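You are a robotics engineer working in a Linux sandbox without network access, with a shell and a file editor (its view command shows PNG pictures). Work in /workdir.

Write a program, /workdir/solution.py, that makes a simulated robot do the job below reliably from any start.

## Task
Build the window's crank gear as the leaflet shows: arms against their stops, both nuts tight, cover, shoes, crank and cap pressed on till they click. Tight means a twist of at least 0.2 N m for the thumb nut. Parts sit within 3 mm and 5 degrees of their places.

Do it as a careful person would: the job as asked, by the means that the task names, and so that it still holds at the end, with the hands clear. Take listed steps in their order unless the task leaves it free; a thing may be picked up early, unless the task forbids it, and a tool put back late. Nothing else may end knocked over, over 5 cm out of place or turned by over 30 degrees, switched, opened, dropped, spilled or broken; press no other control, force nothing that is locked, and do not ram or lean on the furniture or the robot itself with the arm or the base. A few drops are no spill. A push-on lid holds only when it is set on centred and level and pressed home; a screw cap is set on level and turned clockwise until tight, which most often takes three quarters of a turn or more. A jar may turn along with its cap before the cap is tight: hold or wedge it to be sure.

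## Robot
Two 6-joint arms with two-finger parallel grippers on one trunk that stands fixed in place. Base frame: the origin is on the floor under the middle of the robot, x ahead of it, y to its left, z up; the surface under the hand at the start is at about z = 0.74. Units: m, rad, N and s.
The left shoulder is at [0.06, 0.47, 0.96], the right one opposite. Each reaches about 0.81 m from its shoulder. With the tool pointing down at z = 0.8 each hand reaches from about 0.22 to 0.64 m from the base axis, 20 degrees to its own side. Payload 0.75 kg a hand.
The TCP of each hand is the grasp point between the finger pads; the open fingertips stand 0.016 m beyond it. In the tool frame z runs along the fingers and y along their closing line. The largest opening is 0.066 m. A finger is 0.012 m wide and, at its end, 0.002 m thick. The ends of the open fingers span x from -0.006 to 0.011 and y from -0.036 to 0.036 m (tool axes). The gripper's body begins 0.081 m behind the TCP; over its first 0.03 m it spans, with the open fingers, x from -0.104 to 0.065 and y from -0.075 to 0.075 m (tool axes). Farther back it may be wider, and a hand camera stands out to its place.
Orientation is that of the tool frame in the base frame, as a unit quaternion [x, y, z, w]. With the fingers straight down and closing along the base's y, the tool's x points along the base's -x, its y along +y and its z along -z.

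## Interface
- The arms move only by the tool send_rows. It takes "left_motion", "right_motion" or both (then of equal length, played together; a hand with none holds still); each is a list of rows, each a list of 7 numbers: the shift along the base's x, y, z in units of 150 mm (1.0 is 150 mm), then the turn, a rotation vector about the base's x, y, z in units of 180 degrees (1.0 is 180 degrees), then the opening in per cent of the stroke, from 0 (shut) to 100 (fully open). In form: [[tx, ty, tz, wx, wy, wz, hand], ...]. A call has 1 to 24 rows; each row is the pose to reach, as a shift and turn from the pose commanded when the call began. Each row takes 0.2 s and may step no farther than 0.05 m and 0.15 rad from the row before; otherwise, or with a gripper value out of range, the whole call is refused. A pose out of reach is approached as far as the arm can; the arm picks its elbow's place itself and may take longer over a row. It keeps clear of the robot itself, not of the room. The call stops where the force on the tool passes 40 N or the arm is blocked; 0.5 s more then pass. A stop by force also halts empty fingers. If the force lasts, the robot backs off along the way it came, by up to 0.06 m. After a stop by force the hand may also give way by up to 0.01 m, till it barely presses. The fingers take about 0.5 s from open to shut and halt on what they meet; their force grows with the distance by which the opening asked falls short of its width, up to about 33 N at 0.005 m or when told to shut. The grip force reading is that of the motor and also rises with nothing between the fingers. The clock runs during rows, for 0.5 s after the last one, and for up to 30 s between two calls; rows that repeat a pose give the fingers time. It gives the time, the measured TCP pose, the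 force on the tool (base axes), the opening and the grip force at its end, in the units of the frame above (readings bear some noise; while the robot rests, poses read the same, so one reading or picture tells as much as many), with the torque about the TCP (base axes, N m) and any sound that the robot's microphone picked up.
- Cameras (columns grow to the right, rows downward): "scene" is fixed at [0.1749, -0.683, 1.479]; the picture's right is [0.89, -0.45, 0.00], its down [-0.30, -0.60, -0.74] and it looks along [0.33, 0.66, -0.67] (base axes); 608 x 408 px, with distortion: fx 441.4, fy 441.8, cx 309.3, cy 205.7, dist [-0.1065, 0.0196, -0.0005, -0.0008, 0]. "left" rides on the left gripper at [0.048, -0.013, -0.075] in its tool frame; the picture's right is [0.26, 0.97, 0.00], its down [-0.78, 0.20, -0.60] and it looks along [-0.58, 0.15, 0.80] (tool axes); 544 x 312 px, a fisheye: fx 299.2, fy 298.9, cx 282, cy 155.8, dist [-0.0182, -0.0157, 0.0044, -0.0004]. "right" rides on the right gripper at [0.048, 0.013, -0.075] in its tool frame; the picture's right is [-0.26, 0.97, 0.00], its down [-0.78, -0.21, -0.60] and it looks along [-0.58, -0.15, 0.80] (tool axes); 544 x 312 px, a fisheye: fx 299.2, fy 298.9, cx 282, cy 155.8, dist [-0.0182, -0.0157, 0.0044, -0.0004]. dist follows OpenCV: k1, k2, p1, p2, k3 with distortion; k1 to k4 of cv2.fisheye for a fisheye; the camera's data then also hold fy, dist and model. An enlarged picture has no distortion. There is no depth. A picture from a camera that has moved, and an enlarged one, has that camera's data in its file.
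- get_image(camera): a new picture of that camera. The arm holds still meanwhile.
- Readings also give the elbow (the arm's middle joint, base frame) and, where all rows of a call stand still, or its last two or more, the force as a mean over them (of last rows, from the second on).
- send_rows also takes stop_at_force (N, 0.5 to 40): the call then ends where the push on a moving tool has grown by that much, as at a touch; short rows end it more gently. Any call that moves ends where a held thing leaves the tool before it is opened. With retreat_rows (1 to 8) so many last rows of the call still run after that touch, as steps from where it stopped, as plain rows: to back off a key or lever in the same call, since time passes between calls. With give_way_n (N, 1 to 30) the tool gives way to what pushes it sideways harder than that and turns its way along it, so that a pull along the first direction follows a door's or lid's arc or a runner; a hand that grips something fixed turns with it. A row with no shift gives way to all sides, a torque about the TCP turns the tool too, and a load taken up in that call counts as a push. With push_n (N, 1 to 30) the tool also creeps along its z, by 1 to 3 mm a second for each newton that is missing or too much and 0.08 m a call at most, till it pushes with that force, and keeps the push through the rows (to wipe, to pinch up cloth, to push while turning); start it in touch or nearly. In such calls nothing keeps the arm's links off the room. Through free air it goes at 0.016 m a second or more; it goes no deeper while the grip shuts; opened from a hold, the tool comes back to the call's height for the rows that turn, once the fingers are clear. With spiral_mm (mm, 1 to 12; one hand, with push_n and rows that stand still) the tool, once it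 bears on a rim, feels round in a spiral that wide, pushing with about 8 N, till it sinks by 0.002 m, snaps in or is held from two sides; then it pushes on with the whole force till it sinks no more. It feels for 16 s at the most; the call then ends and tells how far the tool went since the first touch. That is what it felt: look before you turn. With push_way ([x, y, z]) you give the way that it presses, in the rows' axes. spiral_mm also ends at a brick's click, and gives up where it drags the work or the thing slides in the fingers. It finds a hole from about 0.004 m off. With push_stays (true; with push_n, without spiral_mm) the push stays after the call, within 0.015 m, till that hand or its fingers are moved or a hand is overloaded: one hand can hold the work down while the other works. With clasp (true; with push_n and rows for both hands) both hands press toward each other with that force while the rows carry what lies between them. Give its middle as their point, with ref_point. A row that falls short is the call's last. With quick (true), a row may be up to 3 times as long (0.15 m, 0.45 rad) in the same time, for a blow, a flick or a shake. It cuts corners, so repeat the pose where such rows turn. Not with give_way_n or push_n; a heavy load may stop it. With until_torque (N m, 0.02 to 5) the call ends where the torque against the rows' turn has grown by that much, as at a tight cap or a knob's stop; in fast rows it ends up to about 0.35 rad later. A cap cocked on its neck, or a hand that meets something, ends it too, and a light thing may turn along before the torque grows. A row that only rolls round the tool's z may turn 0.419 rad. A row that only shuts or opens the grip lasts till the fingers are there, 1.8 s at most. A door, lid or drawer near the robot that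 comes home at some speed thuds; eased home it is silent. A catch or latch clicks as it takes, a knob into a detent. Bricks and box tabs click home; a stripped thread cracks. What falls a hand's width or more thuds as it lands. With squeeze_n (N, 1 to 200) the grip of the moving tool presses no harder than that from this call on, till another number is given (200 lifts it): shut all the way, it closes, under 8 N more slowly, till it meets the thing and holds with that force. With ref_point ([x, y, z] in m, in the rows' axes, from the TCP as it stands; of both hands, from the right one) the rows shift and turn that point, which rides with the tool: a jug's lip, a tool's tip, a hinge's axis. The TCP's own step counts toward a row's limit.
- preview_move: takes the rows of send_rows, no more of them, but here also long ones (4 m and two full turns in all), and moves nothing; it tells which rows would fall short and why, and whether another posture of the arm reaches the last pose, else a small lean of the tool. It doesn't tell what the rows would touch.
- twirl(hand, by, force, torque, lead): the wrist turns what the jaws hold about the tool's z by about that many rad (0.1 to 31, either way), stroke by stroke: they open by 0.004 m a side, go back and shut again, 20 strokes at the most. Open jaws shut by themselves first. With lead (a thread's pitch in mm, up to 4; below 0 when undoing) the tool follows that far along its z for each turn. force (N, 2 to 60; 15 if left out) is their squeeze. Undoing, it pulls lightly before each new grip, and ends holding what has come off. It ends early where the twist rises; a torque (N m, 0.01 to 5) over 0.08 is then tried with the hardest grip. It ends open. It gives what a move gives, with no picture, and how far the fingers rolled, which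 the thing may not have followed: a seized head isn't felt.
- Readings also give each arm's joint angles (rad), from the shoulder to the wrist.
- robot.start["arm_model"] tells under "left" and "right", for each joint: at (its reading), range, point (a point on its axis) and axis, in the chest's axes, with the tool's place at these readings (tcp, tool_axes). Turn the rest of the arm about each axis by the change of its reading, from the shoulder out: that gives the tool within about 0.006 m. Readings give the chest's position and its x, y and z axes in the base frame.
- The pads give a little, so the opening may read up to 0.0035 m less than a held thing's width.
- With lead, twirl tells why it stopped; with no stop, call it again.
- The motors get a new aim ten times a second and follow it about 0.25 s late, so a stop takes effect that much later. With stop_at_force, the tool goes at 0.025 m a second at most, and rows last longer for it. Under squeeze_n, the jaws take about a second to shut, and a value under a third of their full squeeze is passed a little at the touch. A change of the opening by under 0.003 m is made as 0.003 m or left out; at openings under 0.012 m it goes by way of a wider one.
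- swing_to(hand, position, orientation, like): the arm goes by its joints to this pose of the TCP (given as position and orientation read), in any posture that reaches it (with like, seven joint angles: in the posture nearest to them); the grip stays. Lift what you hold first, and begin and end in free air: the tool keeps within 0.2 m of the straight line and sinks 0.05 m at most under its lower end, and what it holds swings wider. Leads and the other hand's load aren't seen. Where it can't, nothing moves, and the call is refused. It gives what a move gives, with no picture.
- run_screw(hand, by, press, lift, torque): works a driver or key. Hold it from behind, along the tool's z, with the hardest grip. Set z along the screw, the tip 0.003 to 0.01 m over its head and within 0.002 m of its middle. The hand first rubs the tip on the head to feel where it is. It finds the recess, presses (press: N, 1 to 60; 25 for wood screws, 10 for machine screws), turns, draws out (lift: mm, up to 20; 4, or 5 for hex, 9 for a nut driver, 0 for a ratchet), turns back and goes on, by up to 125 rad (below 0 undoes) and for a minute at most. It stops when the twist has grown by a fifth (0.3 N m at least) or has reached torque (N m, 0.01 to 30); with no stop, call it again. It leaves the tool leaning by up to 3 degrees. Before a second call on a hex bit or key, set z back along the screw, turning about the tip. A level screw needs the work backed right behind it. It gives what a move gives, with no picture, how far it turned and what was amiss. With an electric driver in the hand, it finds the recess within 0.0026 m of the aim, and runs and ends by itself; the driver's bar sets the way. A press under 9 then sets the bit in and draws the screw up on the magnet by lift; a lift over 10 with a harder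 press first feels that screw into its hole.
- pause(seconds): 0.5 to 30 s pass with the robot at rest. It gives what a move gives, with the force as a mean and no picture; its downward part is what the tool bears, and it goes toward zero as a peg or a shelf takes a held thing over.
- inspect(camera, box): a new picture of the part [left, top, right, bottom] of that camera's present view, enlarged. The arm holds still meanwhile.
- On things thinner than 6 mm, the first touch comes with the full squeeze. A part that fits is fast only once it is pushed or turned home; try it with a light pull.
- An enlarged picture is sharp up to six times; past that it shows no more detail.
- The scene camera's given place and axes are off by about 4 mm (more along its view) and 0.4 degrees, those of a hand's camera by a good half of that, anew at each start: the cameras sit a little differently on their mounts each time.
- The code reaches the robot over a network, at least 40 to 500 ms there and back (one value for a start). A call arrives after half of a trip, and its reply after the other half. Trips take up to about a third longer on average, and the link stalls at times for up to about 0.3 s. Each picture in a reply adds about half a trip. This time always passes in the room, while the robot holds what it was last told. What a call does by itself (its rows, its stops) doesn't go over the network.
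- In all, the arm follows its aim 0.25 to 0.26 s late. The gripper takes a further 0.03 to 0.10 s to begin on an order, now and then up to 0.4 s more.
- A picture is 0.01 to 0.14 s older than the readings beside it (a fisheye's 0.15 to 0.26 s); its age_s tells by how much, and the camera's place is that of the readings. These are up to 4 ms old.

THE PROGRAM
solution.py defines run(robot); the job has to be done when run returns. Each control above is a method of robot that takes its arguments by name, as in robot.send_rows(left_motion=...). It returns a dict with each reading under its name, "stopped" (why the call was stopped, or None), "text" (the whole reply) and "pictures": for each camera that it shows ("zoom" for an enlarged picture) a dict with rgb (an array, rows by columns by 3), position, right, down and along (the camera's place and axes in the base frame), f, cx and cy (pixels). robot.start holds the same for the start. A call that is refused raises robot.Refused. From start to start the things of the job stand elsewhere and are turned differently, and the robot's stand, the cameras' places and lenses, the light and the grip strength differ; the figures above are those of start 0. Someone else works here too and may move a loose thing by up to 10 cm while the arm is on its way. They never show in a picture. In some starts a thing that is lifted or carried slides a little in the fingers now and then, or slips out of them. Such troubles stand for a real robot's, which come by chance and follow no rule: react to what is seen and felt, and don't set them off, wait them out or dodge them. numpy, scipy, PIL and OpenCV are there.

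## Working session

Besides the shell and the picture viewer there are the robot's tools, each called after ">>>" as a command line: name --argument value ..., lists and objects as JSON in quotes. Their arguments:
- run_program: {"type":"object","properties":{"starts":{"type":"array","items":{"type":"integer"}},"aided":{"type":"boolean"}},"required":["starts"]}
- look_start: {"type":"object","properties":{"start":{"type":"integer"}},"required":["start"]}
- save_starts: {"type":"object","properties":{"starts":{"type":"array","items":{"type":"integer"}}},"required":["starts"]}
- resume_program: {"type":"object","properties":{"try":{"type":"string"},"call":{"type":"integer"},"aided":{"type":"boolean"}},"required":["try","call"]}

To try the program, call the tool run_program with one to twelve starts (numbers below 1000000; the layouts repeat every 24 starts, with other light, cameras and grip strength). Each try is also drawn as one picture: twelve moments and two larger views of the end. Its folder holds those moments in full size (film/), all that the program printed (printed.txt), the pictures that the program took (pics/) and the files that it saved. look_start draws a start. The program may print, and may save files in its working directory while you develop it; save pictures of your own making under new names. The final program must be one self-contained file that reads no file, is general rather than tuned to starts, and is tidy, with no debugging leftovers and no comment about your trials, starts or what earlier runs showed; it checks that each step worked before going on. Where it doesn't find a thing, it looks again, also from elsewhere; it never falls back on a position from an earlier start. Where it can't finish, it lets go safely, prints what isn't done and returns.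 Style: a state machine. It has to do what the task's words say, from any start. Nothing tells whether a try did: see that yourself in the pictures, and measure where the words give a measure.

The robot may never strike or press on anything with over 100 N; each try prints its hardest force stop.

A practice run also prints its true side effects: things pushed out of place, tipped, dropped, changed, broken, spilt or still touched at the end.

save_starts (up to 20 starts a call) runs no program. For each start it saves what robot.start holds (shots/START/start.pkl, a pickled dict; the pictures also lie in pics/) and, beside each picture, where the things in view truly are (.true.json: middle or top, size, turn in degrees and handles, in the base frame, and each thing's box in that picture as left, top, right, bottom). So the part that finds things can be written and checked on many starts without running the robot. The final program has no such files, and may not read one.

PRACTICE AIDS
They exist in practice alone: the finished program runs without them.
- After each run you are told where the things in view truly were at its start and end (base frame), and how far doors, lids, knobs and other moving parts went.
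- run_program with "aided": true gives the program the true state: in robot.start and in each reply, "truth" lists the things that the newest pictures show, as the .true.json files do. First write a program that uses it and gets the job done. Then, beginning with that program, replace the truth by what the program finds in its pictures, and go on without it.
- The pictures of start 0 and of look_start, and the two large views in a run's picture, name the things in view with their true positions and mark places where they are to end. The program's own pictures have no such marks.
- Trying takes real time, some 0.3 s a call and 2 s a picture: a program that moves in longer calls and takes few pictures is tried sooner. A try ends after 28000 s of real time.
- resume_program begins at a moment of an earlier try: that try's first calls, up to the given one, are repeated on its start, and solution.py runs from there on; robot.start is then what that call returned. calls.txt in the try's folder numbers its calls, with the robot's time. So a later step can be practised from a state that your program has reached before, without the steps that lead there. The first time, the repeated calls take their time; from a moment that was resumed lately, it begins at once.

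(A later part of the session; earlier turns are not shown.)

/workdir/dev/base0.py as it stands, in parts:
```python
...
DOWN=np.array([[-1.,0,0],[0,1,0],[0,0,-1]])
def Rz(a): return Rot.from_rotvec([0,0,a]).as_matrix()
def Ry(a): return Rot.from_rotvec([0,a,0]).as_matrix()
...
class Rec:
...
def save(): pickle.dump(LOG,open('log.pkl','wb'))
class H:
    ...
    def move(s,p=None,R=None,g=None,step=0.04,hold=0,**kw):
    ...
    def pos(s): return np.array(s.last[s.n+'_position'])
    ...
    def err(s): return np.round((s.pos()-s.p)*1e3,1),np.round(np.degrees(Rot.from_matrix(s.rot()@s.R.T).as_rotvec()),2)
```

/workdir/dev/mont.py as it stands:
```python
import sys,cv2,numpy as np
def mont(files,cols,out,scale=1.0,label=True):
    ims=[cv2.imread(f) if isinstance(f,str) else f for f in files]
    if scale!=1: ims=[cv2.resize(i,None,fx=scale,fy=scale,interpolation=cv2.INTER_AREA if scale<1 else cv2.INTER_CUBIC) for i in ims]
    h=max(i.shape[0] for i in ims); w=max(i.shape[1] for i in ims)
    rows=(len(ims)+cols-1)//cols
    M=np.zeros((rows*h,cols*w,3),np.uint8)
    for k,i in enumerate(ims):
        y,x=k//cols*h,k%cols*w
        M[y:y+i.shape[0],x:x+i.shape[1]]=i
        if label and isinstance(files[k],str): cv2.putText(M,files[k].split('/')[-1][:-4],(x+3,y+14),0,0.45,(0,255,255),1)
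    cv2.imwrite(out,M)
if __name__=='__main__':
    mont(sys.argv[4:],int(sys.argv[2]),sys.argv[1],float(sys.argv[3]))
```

```bash
cd /workdir; head -24 runs/005_start0/printed.txt; python3 -c "
import pickle
L=pickle.load(open('runs/005_start0/log.pkl','rb'))
print(L[2][2]['text'])
"; ls runs/005_start0/pics | grep png;  python3 dev/mont.py /tmp/m.png 2 1 $(ls runs/005_start0/pics/*.png | tail -10 | sed -n '1p;2p;5p;6p;9p;10p')
```

```text
arrive (array([-45.2, -16.5,  35.1]), array([-0.34,  0.34,  0.  ]))
pause (array([-45. , -16.3,  35.1]), array([-0.23,  0.34,  0.  ])) [-2.4, -2.4, 0.5]
pause (array([-44.9, -16.3,  35. ]), array([-0.23,  0.34,  0.  ])) [-1.9, -2.1, 0.7]
pause (array([-44.8, -16.3,  35. ]), array([-0.23,  0.34,  0.  ])) [-2.3, -1.5, 1.1]
pause (array([-44.7, -16.3,  34.9]), array([-0.23,  0.34,  0.  ])) [-1.3, -1.6, 1.4]
0 1 [ 0.5  0.4 -3.7] (array([-45.2, -15.9,  31.2]), array([-0.23,  0.34,  0.11])) [2.9, 2.5, -0.2] 9.8
0 2 [ 0.6  0.3 -3.9] (array([-46.1, -16. ,  31. ]), array([-0.23,  0.34,  0.11])) [2.2, 2.9, 0.1] 10.8
0 3 [ 1.3 -1.1 -9.9] (array([-46.4, -17.4,  25. ]), array([-0.57,  0.57,  0.  ])) [4.8, 4.9, -0.8] 11.8
0 4 [ 1.4 -1.1 -9.9] (array([-47.3, -17.4,  25. ]), array([-0.57,  0.57,  0.11])) [3.8, 6.1, -0.4] 12.7
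0 5 [ 1.8 -2.  -9.7] (array([-47.9, -18.3,  25.2]), array([-0.69,  0.69,  0.  ])) [-1.6, -0.4, -0.9] 13.7
0 6 [ 2.8 -2.1 -6.8] (array([-47.9, -18.4,  28.1]), array([-0.46,  0.46,  0.11])) [0.0, 0.9, -0.5] 14.7
0 5 [ 3.4 -2.1 -7.2] (array([-46.3, -18.4,  27.7]), array([-0.34,  0.34,  0.  ])) [2.0, 2.7, -0.3] 15.6
0 4 [ 3.4 -2.1 -7.2] (array([-45.3, -18.4,  27.7]), array([-0.34,  0.34,  0.  ])) [1.5, 2.6, -1.2] 16.6
0 3 [  3.   -2.7 -10.1] (array([-44.7, -19. ,  24.8]), array([-0.57,  0.57,  0.  ])) [4.5, 4.6, -0.3] 17.5
0 2 [  3.   -2.7 -10.3] (array([-43.7, -19. ,  24.6]), array([-0.57,  0.57,  0.  ])) [5.0, 4.5, -1.3] 18.5
0 1 [  1.9  -3.9 -15.3] (array([-43.8, -20.2,  19.6]), array([-1.03,  1.03,  0.  ])) [1.9, 1.5, -1.3] 19.7
0 0 [  1.8  -3.9 -15.1] (array([-42.9, -20.2,  19.8]), array([-0.92,  1.03,  0.  ])) [8.8, 10.5, -1.9] 20.6
0 -1 [  1.   -4.6 -16. ] (array([-42.7, -20.9,  18.9]), array([-0.92,  1.03,  0.  ])) [6.7, 6.9, -1.4] 21.7
0 -2 [  0.6  -4.9 -15.9] (array([-42.1, -21.2,  19. ]), array([-0.92,  1.03,  0.  ])) [11.4, 11.1, -0.5] 22.7
0 -3 [  0.3  -5.1 -15.4] (array([-41.4, -21.4,  19.5]), array([-0.92,  1.03,  0.  ])) [12.8, 12.5, 0.7] 23.6
0 -2 [  0.   -5.4 -12.8] (array([-42.7, -21.7,  22.1]), array([-0.92,  1.03,  0.  ])) [-2.2, -3.6, -2.9] 24.6
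0 -1 [ 1.4 -4.1 -2.5] (array([-42.3, -20.4,  32.4]), array([-0.23,  0.34,  0.  ])) [-8.8, -8.9, -1.4] 25.6
0 0 [ 1.6 -3.5 -1.8] (array([-43.1, -19.8,  33.1]), array([-0.11,  0.34,  0.11])) [-8.8, -10.3, -0.3] 26.6
1 1 [0.1 0.1 0.1] (array([-43. , -20.7,  33.2]), array([-0.11,  0.23,  0.11])) [-8.3, -9.2, -1.6] 27.5
clock: 3.8
left_position: [0.3009, 0.4012, 1.0332]
left_orientation: [-0.001, 1.0, -0.004, 0.0]
left_contact_force: [5.0, -2.5, 2.5]
left_wrist_torque: [0.05, -0.09, 0.08]
left_gripper_width: 0.0659
left_finger_force: 0.1
left_joint angles: [0.271, -0.356, 0.0, 2.023, 0.009, 1.473, 0.271]
left_elbow: [0.013, 0.4829, 1.2619]
right_position: [0.4548, -0.0365, 0.9051]
right_orientation: [0.0, 1.0, -0.003, -0.003]
right_contact_force: [-3.4, -3.3, 0.8]
right_wrist_torque: [0.01, 0.0, -0.02]
right_gripper_width: 0.0659
right_finger_force: 0.1
right_joint angles: [0.833, 1.107, 0.0, 0.25, 0.002, 1.794, 0.831]
right_elbow: [0.2591, -0.252, 1.0409]
right hand out of reach, approached as far as the arm can: row 5 (row 5: the arm is stretched; short by 0.021 m and 0.0 rad)
right joints allow a turn about the tool's z of: [2.094, -3.84]
chest position: [-0.0, -0.0001, 0.9599]
chest axes: [[1.0, 0.0, 0.0], [0.0, 1.0, 0.0], [0.0, 0.0, 1.0]]
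000_left.png
000_right.png
000_scene.png
073_right.png
074_zoom.png
076_right.png
077_zoom.png
080_right.png
081_zoom.png
083_right.png
084_zoom.png
086_right.png
087_zoom.png
```

View /tmp/m.png

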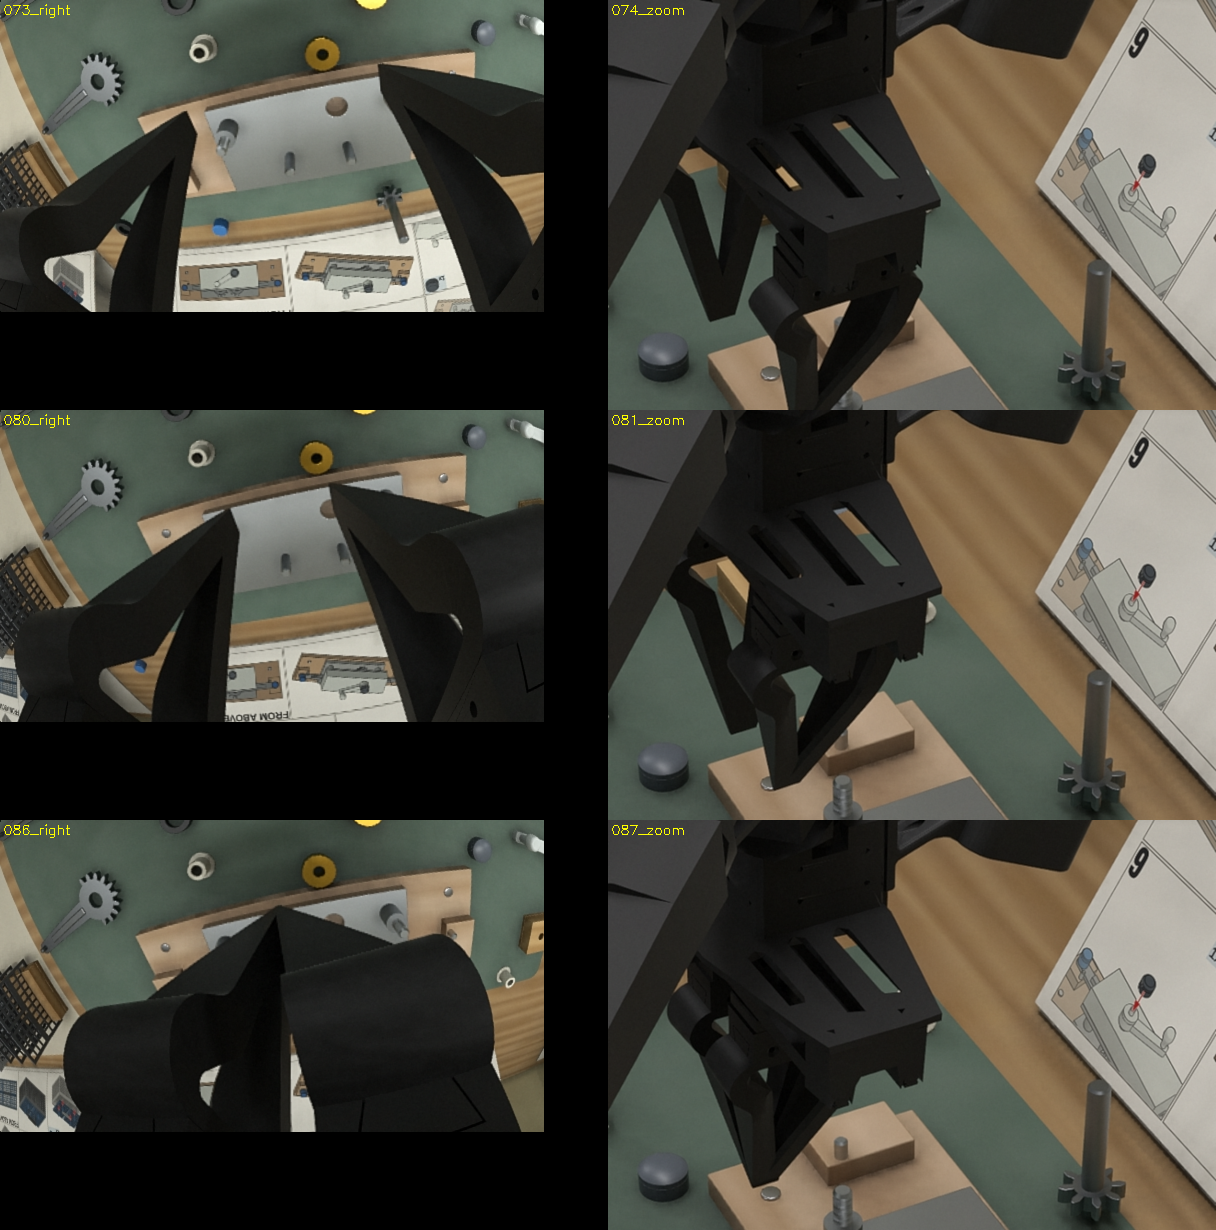

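```bash
cd /workdir; cat > dev/cam0.py <<'EOF'
import numpy as np, cv2, json, pickle
class Cam:
    def __init__(s,d,rgb=None):
        s.rgb=d.get('rgb',rgb); s.p=np.array(d['position'],float)
        R=np.array([d['right'],d['down'],d['along']],float).T
        u,_,v=np.linalg.svd(R); s.R=u@v
        s.f=np.array([d['f'],d.get('fy',d['f'])]); s.c=np.array([d['cx'],d['cy']]); s.model=d.get('model'); s.k=np.array(d.get('dist',[0]*5))
    def pix(s,X):
        if s.model=='fisheye':
            r=np.hypot(X[...,0],X[...,1])+1e-12; t=np.arctan2(r,X[...,2]); t2=t*t; k=s.k
            u=X[...,:2]*(t*(1+t2*(k[0]+t2*(k[1]+t2*(k[2]+t2*k[3]))))/r)[...,None]
        else:
            u=X[...,:2]/np.maximum(X[...,2:],1e-6)
            if s.model=='radial':
                k=s.k; x,y=u[...,0],u[...,1]; r2=np.minimum(x*x+y*y,1.5); g=1+r2*(k[0]+r2*(k[1]+r2*k[4]))
                u=np.stack([x*g+2*k[2]*x*y+k[3]*(r2+2*x*x),y*g+k[2]*(r2+2*y*y)+2*k[3]*x*y],-1)
        return u*s.f+s.c
    def proj(s,X): return s.pix((np.asarray(X,float)-s.p)@s.R)
    def ray(s,uv):
        uv=np.asarray(uv,float); sh=uv.shape[:-1]; K=np.array([[s.f[0],0,s.c[0]],[0,s.f[1],s.c[1]],[0,0,1]])
        q=uv.reshape(-1,1,2)
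        if s.model=='fisheye': u=cv2.fisheye.undistortPoints(q,K,s.k[:4])
        else: u=cv2.undistortPoints(q,K,s.k)
        u=np.c_[u.reshape(-1,2),np.ones(len(q))]
        return (u@s.R.T).reshape(*sh,3)
    def onz(s,uv,z):
        d=s.ray(uv); return s.p+d*((z-s.p[2])/d[...,2:])
    def ortho(s,x0,x1,y0,y1,z,res):
        X,Y=np.meshgrid(np.arange(x1,x0,-res),np.arange(y1,y0,-res),indexing='ij')
        uv=s.proj(np.stack([X,Y,np.full_like(X,z)],-1)).astype(np.float32)
        return cv2.remap(s.rgb,uv[...,0],uv[...,1],cv2.INTER_CUBIC)
def load(png):
    return Cam(json.load(open(png[:-4]+'.json')),cv2.imread(png)[...,::-1].copy())
EOF
python3 -c "
import sys; sys.path.insert(0,'dev')
from cam0 import *; from mont import mont
ims=[]
for s in range(12):
    c=load(f'shots/{s}/pics/000_scene.png'); o=c.ortho(0.2,0.78,-0.4,0.45,0.755,0.0015)[...,::-1].copy()
    P=lambda x,y:(int((0.45-y)/0.0015),int((0.78-x)/0.0015))
    for y in (.47,-.47):
        cv2.circle(o,P(.06,y),int(.596/.0015),(0,0,255),1); cv2.circle(o,P(.06,y),int(.696/.0015),(0,255,255),1)
    cv2.putText(o,str(s),(5,20),0,.7,(255,255,255),2)
    ims.append(o)
mont(ims,3,'/tmp/m.png')
"
```

```text
(no output)
```

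View /tmp/m.png

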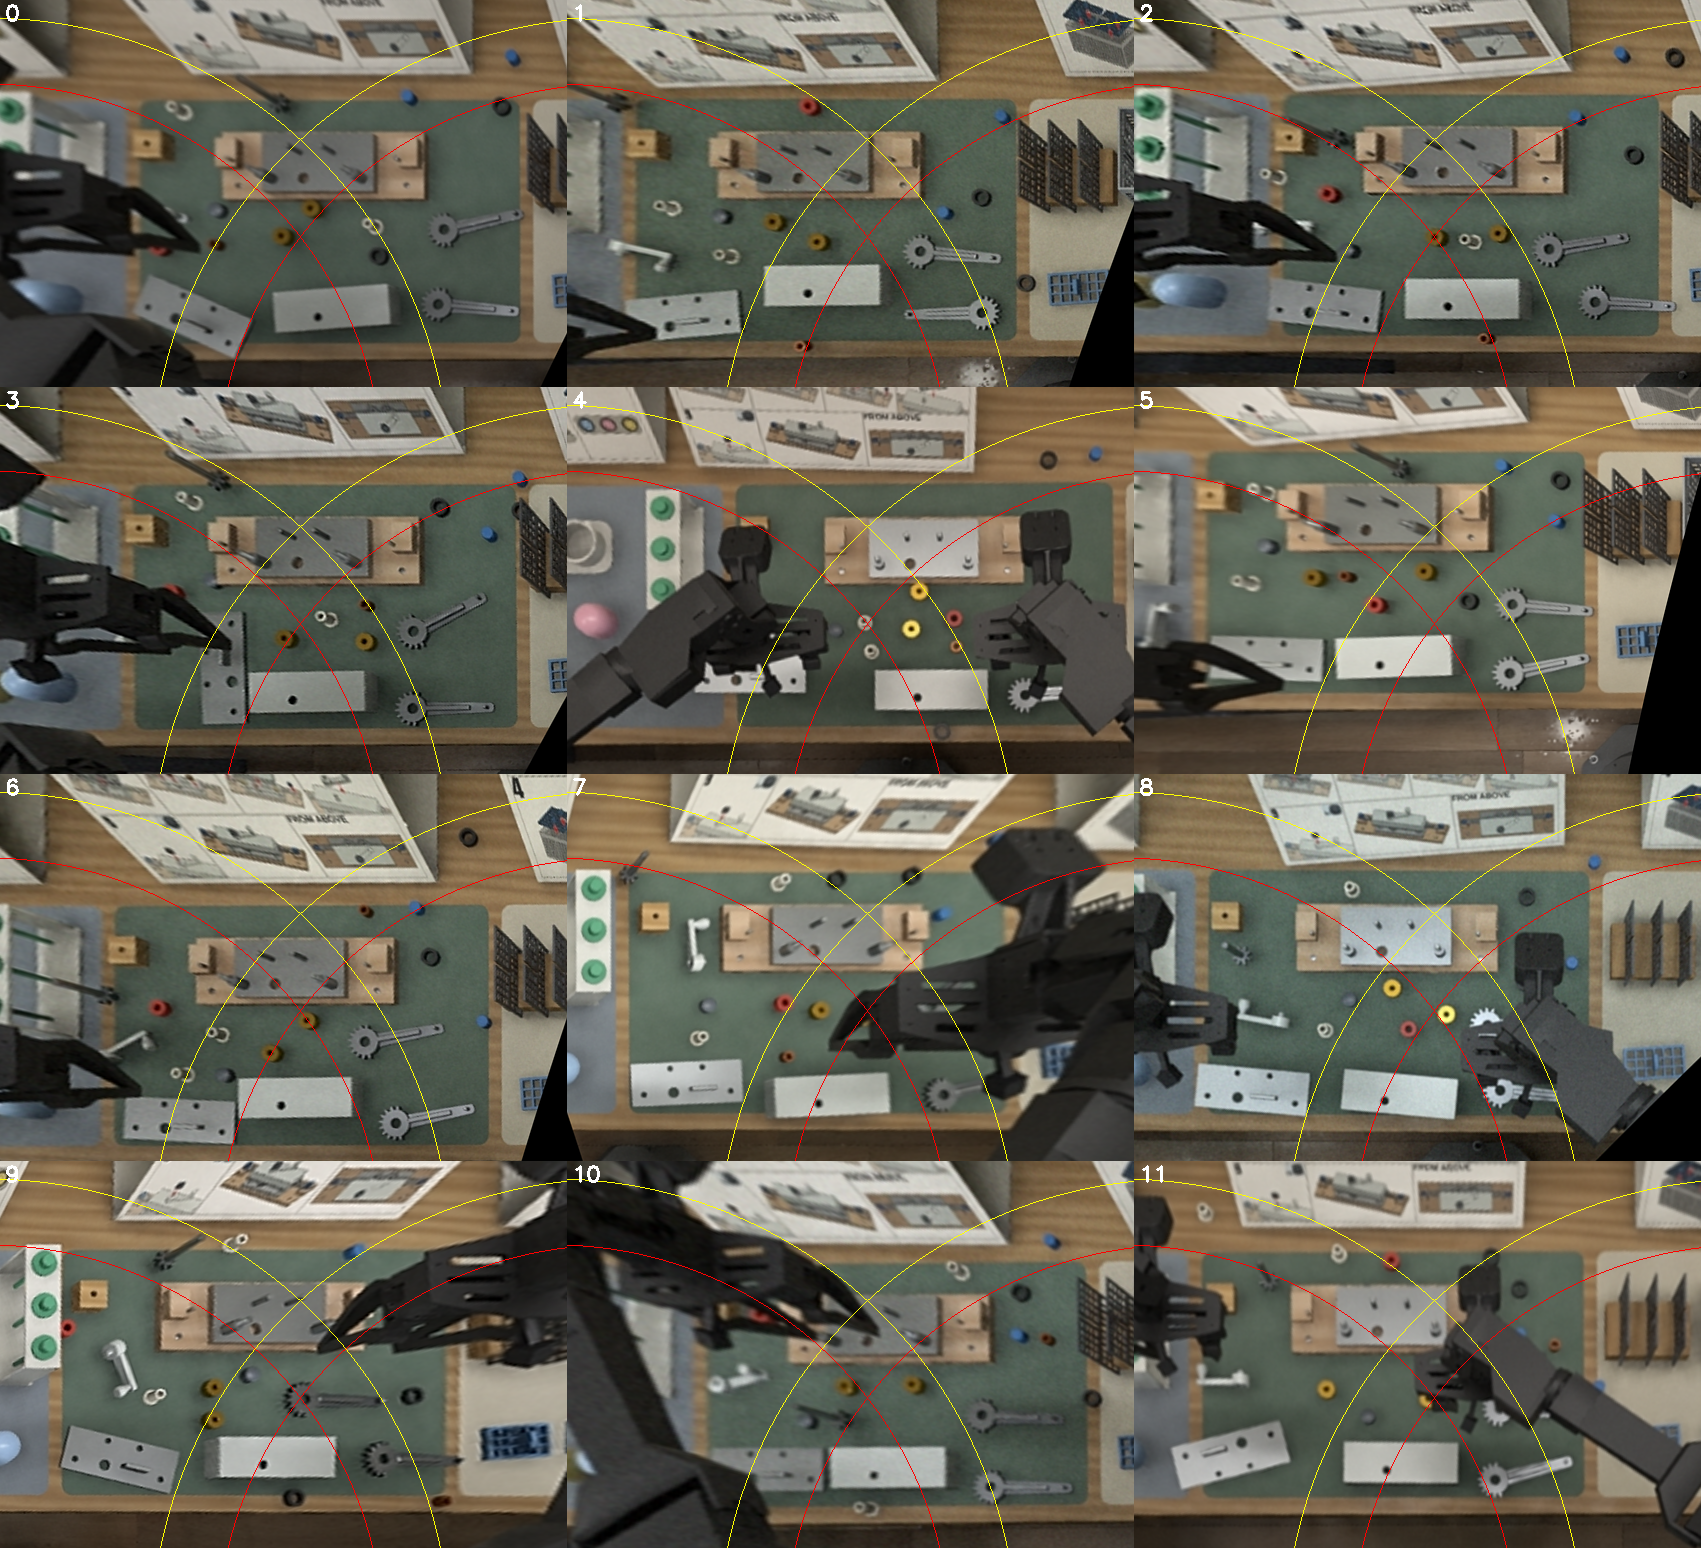

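```bash
cd /workdir
cat dev/base0.py dev/cam0.py > solution.py; cat >> solution.py <<'EOF'
def lean(hand,p,t,roll=0):
    sh=np.array([0.06,0.47 if hand=='left' else -0.47]); a=np.arctan2(p[1]-sh[1],p[0]-sh[0])
    return Rz(a)@Ry(-t)@DOWN@Rz(roll)
def run(robot):
    robot=Rec(robot)
    R=H(robot,'right'); L=H(robot,'left')
    sc=Cam(robot.start['pictures']['scene'])
    p=np.array([0.32,-0.42,1.0]); R.move(p,lean('right',p,0.2))
    p=np.array([0.50,0.10,1.05]); v=p-sc.p; v/=np.linalg.norm(v)
    z=np.array([0.8,-0.6,0]); z-=v*(z@v); z/=np.linalg.norm(z)
    y=v if (np.cross(v,z)[2]<0) else -v
    Q=np.c_[np.cross(y,z),y,z]
    if abs(v[2])<0.8:
        for a in (0,np.pi/2*(1 if (Q@Rz(np.pi/2))[2,0]<0 else -1)):
            L.move(p,Q@Rz(a),50,hold=3)
            c=sc.proj(p-0.07*z); w=0.14*sc.f[0]/np.linalg.norm(p-sc.p)
            robot.inspect(camera='scene',box=[int(c[0]-w*1.3),int(c[1]-w),int(c[0]+w*1.3),int(c[1]+w)])
    p=np.array([0.32,0.42,1.0]); L.move(p,lean('left',p,0.2))
    P=np.array([0.52,-0.02,0.87]); Q=lean('right',P,0.52)
    R.move(P+[0,0,0.05],Q); R.move(P,Q)
    print('arrive',R.err(),R.last['right_joint angles'])
    for i in range(2):
        R.last=robot.pause(seconds=0.5); print('pause',R.err(),R.last['right_contact_force'])
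    for ax in range(3):
        p0=R.pos()
        for k in [1,2,3,4,3,2,1,0]:
            p=P.copy(); p[ax]+=k*0.001
            R.move(p)
            print(ax,k,np.round((R.pos()-p0)*1e3,1),*R.err(),R.last['right_contact_force'],R.last['clock'])
    robot.get_image(camera='right')
    save()
EOF
```

```text
(no output)
```

>>> run_program --starts '[0,4,7]' --aided true

```text
start 0: the program ran to its end; ended at 45 s after 35 calls; force stops 0; side effects: none; picture: runs/006_start0/film.png
truly, at the start (base frame, m): pivot bushing middle [0.626, 0.18, 0.749], turned 168.0 degrees; toothed window arm middle [0.328, -0.254, 0.746], turned -95.0 degrees; spacer ring middle [0.632, -0.302, 0.744], turned -59.0 degrees; pivot bushing middle [0.451, -0.109, 0.749], turned 104.0 degrees; toothed window arm middle [0.455, -0.262, 0.746], turned -77.0 degrees; spacer ring middle [0.406, -0.116, 0.744], turned -100.0 degrees; bronze foot bearing middle [0.423, 0.126, 0.746], turned 40.0 degrees; pinion spindle middle [0.632, 0.024, 0.776], turned -155.0 degrees; gear top plate middle [0.316, 0.164, 0.748], turned -114.0 degrees; spindle collar middle [0.417, 0.205, 0.747], turned -23.0 degrees; track shoe middle [0.644, -0.164, 0.746], turned -63.0 degrees; thumb nut middle [0.434, 0.022, 0.747], turned 13.0 degrees; track shoe middle [0.704, -0.32, 0.746], turned 6.0 degrees; thumb nut middle [0.475, -0.021, 0.747], turned 173.0 degrees; gear cover middle [0.323, -0.061, 0.752], turned -86.0 degrees; spare window crank middle [0.471, 0.209, 0.755], turned -103.0 degrees
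truly, at the end (base frame, m): pivot bushing middle [0.626, 0.18, 0.749], turned 168.0 degrees; toothed window arm middle [0.328, -0.254, 0.746], turned -95.0 degrees; spacer ring middle [0.632, -0.302, 0.744], turned -59.0 degrees; pivot bushing middle [0.451, -0.109, 0.749], turned 104.0 degrees; toothed window arm middle [0.455, -0.262, 0.746], turned -77.0 degrees; spacer ring middle [0.406, -0.116, 0.744], turned -100.0 degrees; bronze foot bearing middle [0.423, 0.126, 0.746], turned 40.0 degrees; pinion spindle middle [0.632, 0.024, 0.776], turned -155.0 degrees; gear top plate middle [0.316, 0.164, 0.748], turned -114.0 degrees; spindle collar middle [0.417, 0.205, 0.747], turned -23.0 degrees; track shoe middle [0.644, -0.164, 0.746], turned -63.0 degrees; thumb nut middle [0.434, 0.022, 0.747], turned 13.0 degrees; track shoe middle [0.704, -0.32, 0.746], turned 6.0 degrees; thumb nut middle [0.475, -0.021, 0.747], turned 173.0 degrees; gear cover middle [0.323, -0.061, 0.752], turned -86.0 degrees; spare window crank middle [0.471, 0.209, 0.755], turned -103.0 degrees
arrive (array([ 1.6, -1.8,  3.7]), array([ 0.68,  0.95, -0.22])) [0.764, 0.794, 0.0, 1.047, 0.028, 0.784, -0.014]
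pause (array([ 1.2, -1.4,  3.3]), array([ 0.68,  0.95, -0.22])) [1.1, 1.4, 2.2]
pause (array([ 0.9, -1.3,  2.8]), array([ 0.68,  0.95, -0.22])) [0.8, -0.3, 2.3]
0 1 [-0.2 -0.1 -0.9] [-0.3 -1.4  1.9] [ 0.55  0.9  -0.14] [2.7, 2.0, 1.9] 22.1
0 2 [-0.5 -0.3 -2.3] [-1.6 -1.6  0.5] [0.5  0.96 0.01] [-4.6, -3.4, 0.5] 23.1
0 3 [-0.6 -0.2 -2.5] [-2.7 -1.5  0.3] [0.5  0.96 0.01] [-3.9, -3.7, 2.9] 24.0
0 4 [-0.8  0.  -2.7] [-3.9 -1.3  0.1] [0.43 1.05 0.13] [-5.5, -4.9, 1.1] 25.0
0 3 [-0.8 -0.1 -2.8] [-2.9 -1.4  0. ] [0.43 1.05 0.13] [-2.7, -3.0, 1.8] 26.0
0 2 [-0.8 -0.1 -3. ] [-1.9 -1.4 -0.2] [0.43 1.05 0.13] [-2.1, -2.4, 1.8] 27.0
0 1 [-0.9 -0.3 -4.3] [-1.  -1.6 -1.5] [0.43 1.05 0.13] [2.5, 2.6, 1.5] 27.9
0 0 [-1.7 -1.  -6.4] [-0.8 -2.3 -3.6] [0.23 1.24 0.08] [3.6, 3.6, 1.6] 29.0
1 1 [-1.3  0.1 -1.7] [-2.1 -3.2 -5.3] [0.26 1.38 0.22] [-3.9, -3.0, -0.4] 30.0
1 2 [-1.4  0.1 -1.8] [-2.2 -4.2 -5.4] [0.25 1.34 0.36] [-4.4, -4.7, -0.6] 31.0
1 3 [-1.1  0.  -0.9] [-1.9 -5.3 -4.5] [0.21 1.44 0.38] [-8.3, -8.6, 0.5] 31.9
1 4 [-0.5  0.8  0.3] [-1.3 -5.5 -3.3] [0.29 1.24 0.35] [-9.1, -8.1, -0.6] 32.9
1 3 [-0.5  0.9  0.3] [-1.3 -4.4 -3.3] [0.29 1.24 0.35] [-2.8, -3.3, 1.2] 33.8
1 2 [-0.5  1.   0.3] [-1.3 -3.3 -3.3] [0.29 1.24 0.35] [-0.5, -1.1, 0.0] 34.8
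1 1 [-1.   1.  -1.8] [-1.8 -2.3 -5.4] [0.25 1.34 0.36] [3.6, 4.4, 2.0] 35.7
1 0 [-1.1  0.9 -1.9] [-1.9 -1.4 -5.5] [0.25 1.34 0.36] [3.0, 2.1, 0.4] 36.7
2 1 [ 0.   0.  -0.1] [-1.9 -1.4 -6.6] [0.25 1.34 0.36] [2.8, 2.4, 0.3] 37.7
2 2 [-0.3 -0.2 -0.3] [-2.2 -1.6 -7.8] [0.21 1.44 0.38] [1.1, 0.9, -1.4] 38.6
2 3 [-0.4 -0.3 -0.4] [-2.3 -1.7 -8.9] [0.21 1.44 0.38] [2.4, 2.4, 0.8] 39.6
2 4 [-1.  -0.6 -0.5] [ -2.9  -2.  -10. ] [0.15 1.57 0.34] [1.9, 3.3, 0.1] 40.5
2 3 [-1.2 -0.9 -0.7] [-3.1 -2.3 -9.2] [0.05 1.53 0.32] [-1.2, 0.0, -0.2] 41.5
2 2 [-1.2 -0.9 -0.6] [-3.1 -2.3 -8.1] [0.05 1.53 0.32] [2.0, 1.4, -0.4] 42.5
2 1 [-1.  -0.7 -0.4] [-2.9 -2.1 -6.9] [0.15 1.57 0.34] [2.1, 2.6, 0.9] 43.4
2 0 [-0.9 -0.6 -0.4] [-2.8 -2.  -5.9] [0.15 1.57 0.34] [-0.1, 0.9, 0.5] 44.4

start 4: the program ran to its end; ended at 32 s after 31 calls; force stops 0; side effects: none; picture: runs/006_start4/film.png
truly, at the start (base frame, m): pivot bushing middle [0.388, -0.007, 0.749], turned -136.0 degrees; toothed window arm middle [0.323, -0.287, 0.746], turned -86.0 degrees; spacer ring middle [0.678, -0.279, 0.744], turned 118.0 degrees; pivot bushing middle [0.433, 0.002, 0.749], turned 16.0 degrees; toothed window arm middle [0.436, -0.286, 0.746], turned -93.0 degrees; spacer ring middle [0.266, -0.114, 0.744], turned -93.0 degrees; bronze foot bearing middle [0.394, -0.137, 0.746], turned 120.0 degrees; pinion spindle middle [0.458, 0.195, 0.776], turned 43.0 degrees; gear top plate middle [0.36, 0.177, 0.748], turned -90.0 degrees; spindle collar middle [0.436, -0.134, 0.747], turned -57.0 degrees; track shoe middle [0.564, -0.278, 0.746], turned -117.0 degrees; thumb nut middle [0.421, -0.069, 0.747], turned 4.0 degrees; track shoe middle [0.686, -0.35, 0.746], turned -63.0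 degrees; thumb nut middle [0.478, -0.081, 0.747], turned -46.0 degrees; gear cover middle [0.328, -0.099, 0.752], turned -90.0 degrees; spare window crank middle [0.422, 0.118, 0.755], turned -86.0 degrees
truly, at the end (base frame, m): pivot bushing middle [0.388, -0.007, 0.749], turned -136.0 degrees; toothed window arm middle [0.323, -0.287, 0.746], turned -86.0 degrees; spacer ring middle [0.678, -0.279, 0.744], turned 118.0 degrees; pivot bushing middle [0.433, 0.002, 0.749], turned 16.0 degrees; toothed window arm middle [0.436, -0.286, 0.746], turned -93.0 degrees; spacer ring middle [0.266, -0.114, 0.744], turned -93.0 degrees; bronze foot bearing middle [0.394, -0.137, 0.746], turned 120.0 degrees; pinion spindle middle [0.458, 0.195, 0.776], turned 43.0 degrees; gear top plate middle [0.36, 0.177, 0.748], turned -90.0 degrees; spindle collar middle [0.436, -0.134, 0.747], turned -57.0 degrees; track shoe middle [0.564, -0.278, 0.746], turned -117.0 degrees; thumb nut middle [0.421, -0.069, 0.747], turned 4.0 degrees; track shoe middle [0.686, -0.35, 0.746], turned -63.0 degrees; thumb nut middle [0.478, -0.081, 0.747], turned -46.0 degrees; gear cover middle [0.328, -0.099, 0.752], turned -90.0 degrees; spare window crank middle [0.422, 0.118, 0.755], turned -86.0 degrees
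arrive (array([ 1. , -0.3,  1.2]), array([0.63, 0.63, 0.02])) [0.768, 0.798, 0.0, 1.052, 0.024, 0.773, -0.016]
pause (array([ 0.8, -0.7,  0.5]), array([0.63, 0.63, 0.02])) [1.2, 1.3, 2.5]
pause (array([ 0.7, -0.7,  0.1]), array([0.63, 0.63, 0.02])) [1.4, 0.8, 2.2]
0 1 [-0.4  0.  -1.7] [-0.7 -0.7 -1.6] [0.55 0.75 0.09] [-2.3, -2.5, 0.9] 11.7
0 2 [-0.4  0.  -2. ] [-1.7 -0.7 -1.9] [0.55 0.75 0.09] [-1.5, -0.6, 1.7] 12.5
0 3 [-0.9 -0.4 -5.1] [-3.2 -1.1 -5. ] [0.3 1.  0.2] [-8.1, -7.0, 0.5] 13.3
0 4 [-1.  -0.1 -6.3] [-4.3 -0.8 -6.2] [0.15 1.06 0.18] [-9.1, -7.5, 1.5] 14.2
0 3 [-0.9 -0.1 -6.3] [-3.2 -0.8 -6.2] [0.15 1.06 0.18] [-2.6, -1.7, 1.1] 15.1
0 2 [-0.6  0.2 -6.2] [-1.9 -0.5 -6.1] [0.3 1.  0.2] [3.2, 4.7, 1.5] 15.9
0 1 [-1.5 -0.8 -8.4] [-1.8 -1.5 -8.3] [0.15 1.06 0.18] [5.1, 4.5, 0.4] 16.8
0 0 [-1.7 -1.2 -9.4] [-1.  -1.9 -9.3] [0.15 1.06 0.18] [5.7, 5.2, 0.0] 17.6
1 1 [-0.1 -0.1 -0.2] [-1.1 -3.  -9.5] [0.08 1.15 0.3 ] [1.7, 0.5, 0.5] 18.5
1 2 [-0.1 -0.2 -0.3] [-1.1 -4.1 -9.6] [-0.02  1.11  0.27] [-1.6, -2.3, 0.9] 19.4
1 3 [-0.1 -0.1 -0.3] [-1.1 -5.  -9.6] [-0.02  1.11  0.27] [-1.7, -2.6, 0.2] 20.2
1 4 [-0.2 -0.1  1.4] [-1.2 -6.  -7.9] [-0.04  1.25  0.14] [-7.8, -7.6, 0.1] 21.0
1 3 [0.  0.2 1.6] [-1.  -4.7 -7.7] [0.05 1.02 0.16] [-2.5, -2.8, 0.7] 21.9
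1 2 [0.6 0.7 1.6] [-0.4 -3.2 -7.7] [0.2  0.96 0.17] [4.5, 3.0, 0.2] 22.8
1 1 [-0.1  0.2 -0.1] [-1.1 -2.7 -9.4] [0.05 1.02 0.16] [5.1, 5.4, 0.4] 23.6
1 0 [-0.3  0.2 -0.3] [-1.3 -1.7 -9.6] [0.15 1.06 0.18] [6.7, 5.6, 0.5] 24.6
2 1 [-0.5 -0.4 -1. ] [ -1.8  -2.1 -11.6] [0.11 1.16 0.2 ] [7.1, 6.7, -0.7] 25.4
2 2 [-0.6 -0.5 -1.1] [ -1.9  -2.2 -12.7] [0.11 1.16 0.2 ] [6.3, 5.2, 0.0] 26.3
2 3 [-1.1 -1.  -1.3] [ -2.4  -2.7 -13.9] [-0.11  1.34  0.25] [0.9, 0.9, -0.3] 27.1
2 4 [-1.3 -1.2 -1.4] [ -2.6  -2.9 -15. ] [-0.15  1.45  0.26] [-0.2, 0.9, -2.2] 27.9
2 3 [-1.2 -1.2 -1.3] [ -2.5  -2.9 -13.9] [-0.15  1.45  0.26] [3.2, 2.8, -0.6] 28.8
2 2 [-1.1 -1.  -1.1] [ -2.4  -2.7 -12.7] [-0.11  1.34  0.25] [3.4, 2.1, -0.2] 29.7
2 1 [-0.7 -0.6 -0.9] [ -2.   -2.3 -11.5] [-0.04  1.25  0.14] [5.7, 5.5, 0.5] 30.5
2 0 [-0.6 -0.5 -1. ] [ -1.9  -2.2 -10.6] [0.08 1.15 0.3 ] [6.3, 5.6, -0.1] 31.4

start 7: the program ran to its end; ended at 48 s after 35 calls; force stops 0; side effects: none; picture: runs/006_start7/film.png
truly, at the start (base frame, m): pivot bushing middle [0.389, 0.245, 0.749], turned -11.0 degrees; toothed window arm middle [0.313, -0.169, 0.746], turned -77.0 degrees; spacer ring middle [0.632, 0.033, 0.744], turned -107.0 degrees; pivot bushing middle [0.626, 0.12, 0.749], turned 52.0 degrees; toothed window arm middle [0.466, -0.142, 0.746], turned -51.0 degrees; spacer ring middle [0.637, -0.082, 0.744], turned -9.0 degrees; bronze foot bearing middle [0.36, 0.113, 0.746], turned 23.0 degrees; pinion spindle middle [0.634, 0.355, 0.776], turned 72.0 degrees; gear top plate middle [0.321, 0.264, 0.748], turned -87.0 degrees; spindle collar middle [0.441, 0.12, 0.747], turned 74.0 degrees; track shoe middle [0.577, -0.124, 0.746], turned 131.0 degrees; thumb nut middle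 [0.43, 0.066, 0.747], turned -87.0 degrees; track shoe middle [0.691, -0.208, 0.746], turned -49.0 degrees; thumb nut middle [0.419, 0.0, 0.747], turned 64.0 degrees; gear cover middle [0.301, 0.058, 0.752], turned -87.0 degrees; spare window crank middle [0.53, 0.247, 0.75], turned 2.0 degrees
truly, at the end (base frame, m): pivot bushing middle [0.389, 0.245, 0.749], turned -11.0 degrees; toothed window arm middle [0.313, -0.169, 0.746], turned -77.0 degrees; spacer ring middle [0.632, 0.033, 0.744], turned -107.0 degrees; pivot bushing middle [0.626, 0.12, 0.749], turned 52.0 degrees; toothed window arm middle [0.466, -0.142, 0.746], turned -51.0 degrees; spacer ring middle [0.637, -0.082, 0.744], turned -9.0 degrees; bronze foot bearing middle [0.36, 0.113, 0.746], turned 23.0 degrees; pinion spindle middle [0.634, 0.355, 0.776], turned 72.0 degrees; gear top plate middle [0.321, 0.264, 0.748], turned -87.0 degrees; spindle collar middle [0.441, 0.12, 0.747], turned 74.0 degrees; track shoe middle [0.577, -0.124, 0.746], turned 131.0 degrees; thumb nut middle [0.43, 0.066, 0.747], turned -87.0 degrees; track shoe middle [0.691, -0.208, 0.746], turned -49.0 degrees; thumb nut middle [0.419, 0.0, 0.747], turned 64.0 degrees; gear cover middle [0.301, 0.058, 0.752], turned -87.0 degrees; spare window crank middle [0.53, 0.247, 0.75], turned 2.0 degrees
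arrive (array([-0.4, -4.6,  4.1]), array([0.64, 0.9 , 0.03])) [0.763, 0.78, 0.0, 1.073, 0.033, 0.773, -0.028]
pause (array([-0.5, -4.5,  3.6]), array([0.61, 0.89, 0.13])) [0.7, 0.4, 1.9]
pause (array([-0.6, -4.8,  3.3]), array([0.57, 0.99, 0.14])) [0.3, 0.0, 2.0]
0 1 [-0.5 -0.3 -4.1] [-2.1 -5.1 -0.8] [0.37 1.18 0.1 ] [-5.4, -4.9, 2.3] 22.6
0 2 [-0.7 -0.3 -5.1] [-3.3 -5.1 -1.8] [0.16 1.34 0.19] [-8.3, -7.3, 0.9] 23.6
0 3 [ 0.   0.5 -5.3] [-3.6 -4.3 -2. ] [0.16 1.34 0.19] [-8.5, -7.8, 0.2] 24.7
0 4 [ 0.3  1.  -5.2] [-4.3 -3.8 -1.9] [0.09 1.43 0.31] [-7.6, -8.5, 0.4] 25.8
0 3 [ 0.5  1.  -5.1] [-3.1 -3.8 -1.8] [0.14 1.3  0.34] [-7.9, -6.3, 0.3] 26.9
0 2 [ 0.6  1.1 -5.1] [-2.  -3.7 -1.8] [0.14 1.3  0.34] [-2.4, -2.0, -0.2] 27.9
0 1 [ 0.8  1.3 -5. ] [-0.8 -3.5 -1.7] [0.29 1.24 0.35] [3.7, 2.5, 1.0] 29.0
0 0 [-0.4  0.5 -8. ] [-1.  -4.3 -4.7] [0.09 1.43 0.31] [4.4, 3.7, 0.6] 30.1
1 1 [-0.1  0.  -0.1] [-1.1 -5.3 -4.8] [0.03 1.49 0.46] [1.1, 0.7, -0.8] 31.1
1 2 [-0.3  0.  -0.2] [-1.3 -6.3 -4.9] [-0.07  1.45  0.43] [-1.7, -2.6, 0.0] 32.3
1 3 [-0.3  0.4  1.8] [-1.3 -6.9 -2.9] [-0.03  1.35  0.42] [-6.9, -8.5, -0.1] 33.3
1 4 [-0.5  1.4  2.4] [-1.5 -6.9 -2.3] [-0.03  1.35  0.42] [-7.3, -8.2, -0.1] 34.4
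1 3 [-0.5  1.6  2.5] [-1.5 -5.7 -2.2] [0.12 1.29 0.44] [-4.6, -4.9, 0.5] 35.5
1 2 [-0.5  1.7  2.5] [-1.5 -4.6 -2.2] [0.12 1.29 0.44] [-2.6, -2.1, 1.1] 36.5
1 1 [-0.2  2.   2.3] [-1.2 -3.3 -2.4] [0.12 1.29 0.44] [4.4, 4.8, 1.2] 37.6
1 0 [-0.4  2.1  2.2] [-1.4 -2.2 -2.5] [0.12 1.29 0.44] [4.1, 3.1, 1.0] 38.6
2 1 [-0.1 -0.1 -0.2] [-1.5 -2.3 -3.7] [0.12 1.29 0.44] [4.2, 4.1, 0.6] 39.7
2 2 [-0.2 -0.1 -0.4] [-1.6 -2.3 -4.9] [0.12 1.29 0.44] [4.0, 2.6, 0.5] 40.8
2 3 [-0.3 -0.3 -0.4] [-1.7 -2.5 -5.9] [0.12 1.29 0.44] [4.0, 3.6, -0.3] 41.8
2 4 [-0.5 -0.5 -0.6] [-1.9 -2.7 -7.1] [-0.03  1.35  0.42] [4.7, 4.0, -0.1] 42.9
2 3 [-1.  -0.9 -0.8] [-2.4 -3.1 -6.3] [-0.04  1.58  0.58] [3.3, 2.3, -0.6] 43.9
2 2 [-0.8 -0.7 -0.6] [-2.2 -2.9 -5.1] [-0.1   1.44  0.54] [3.8, 3.2, 0.9] 45.0
2 1 [-0.6 -0.5 -0.5] [-2.  -2.7 -4. ] [-0.03  1.35  0.42] [3.3, 4.3, 0.7] 46.0
2 0 [-0.5 -0.4 -0.5] [-1.9 -2.6 -3. ] [0.12 1.29 0.44] [2.1, 2.1, 1.1] 47.1
```

```bash
cd /workdir; ls -l --time-style=full-iso runs/*/calls.txt | tail -4
```

```text
-rw-r--r-- 1 agent agent 1458 1970-01-01 00:00:00.000000000 +0000 runs/005_start0/calls.txt
-rw-r--r-- 1 agent agent  676 1970-01-01 00:00:00.000000000 +0000 runs/006_start0/calls.txt
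-rw-r--r-- 1 agent agent  598 1970-01-01 00:00:00.000000000 +0000 runs/006_start4/calls.txt
-rw-r--r-- 1 agent agent  676 1970-01-01 00:00:00.000000000 +0000 runs/006_start7/calls.txt
```

```bash
cd /workdir; cat > /tmp/g.py <<'EOF'
import sys; sys.path.insert(0,'dev')
from cam0 import *; from mont import mont
from scipy.spatial.transform import Rotation as Rot
ims=[]
for s in (0,7):
    L=pickle.load(open(f'runs/006_start{s}/log.pkl','rb'))
    for i,(n,kw,r) in enumerate(L):
        if n=='inspect':
            q=L[i-1][2]; p=np.array(q['left_position']); R=Rot.from_quat(q['left_orientation']).as_matrix()
            c=Cam(r['pictures']['zoom']); im=(255*(c.rgb[...,::-1]/255.)**0.5).astype(np.uint8); im=cv2.resize(im,None,fx=1.5,fy=1.5,interpolation=cv2.INTER_CUBIC)
            v=R.T@(p-c.p); ax=0 if abs(v[1])>abs(v[0]) else 1
            print(s,np.round(v/np.linalg.norm(v),2),q['left_joint angles'])
            for a in np.arange(-.14,.101,.02):
                for z in np.arange(-.2,.021,.02):
                    X=np.zeros(3); X[ax]=a; X[2]=z; u=c.proj(p+R@X)*1.5+.25
                    cv2.circle(im,(int(u[0]),int(u[1])),2 if abs(a)>1e-6 and abs(z)>1e-6 else 3,(0,255,255) if a>1e-6 else (0,0,255) if a>-1e-6 else (255,255,0),-1)
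            ims.append(im)
mont(ims,2,'/tmp/m.png')
EOF
python3 /tmp/g.py
```

```text
0 [ 0.01  1.   -0.02] [0.826, 0.26, 0.0, 1.894, -2.452, 0.586, 3.044]
0 [ 1.   -0.01 -0.01] [0.822, 0.26, 0.0, 1.894, -2.433, 0.548, 1.461]
7 [-0.01 -1.    0.04] [0.885, 0.693, 0.0, 1.709, -2.595, 1.567, 1.815]
7 [ 0.94 -0.34  0.01] [0.885, 0.709, 0.0, 1.689, -2.588, 1.59, 3.054]
```

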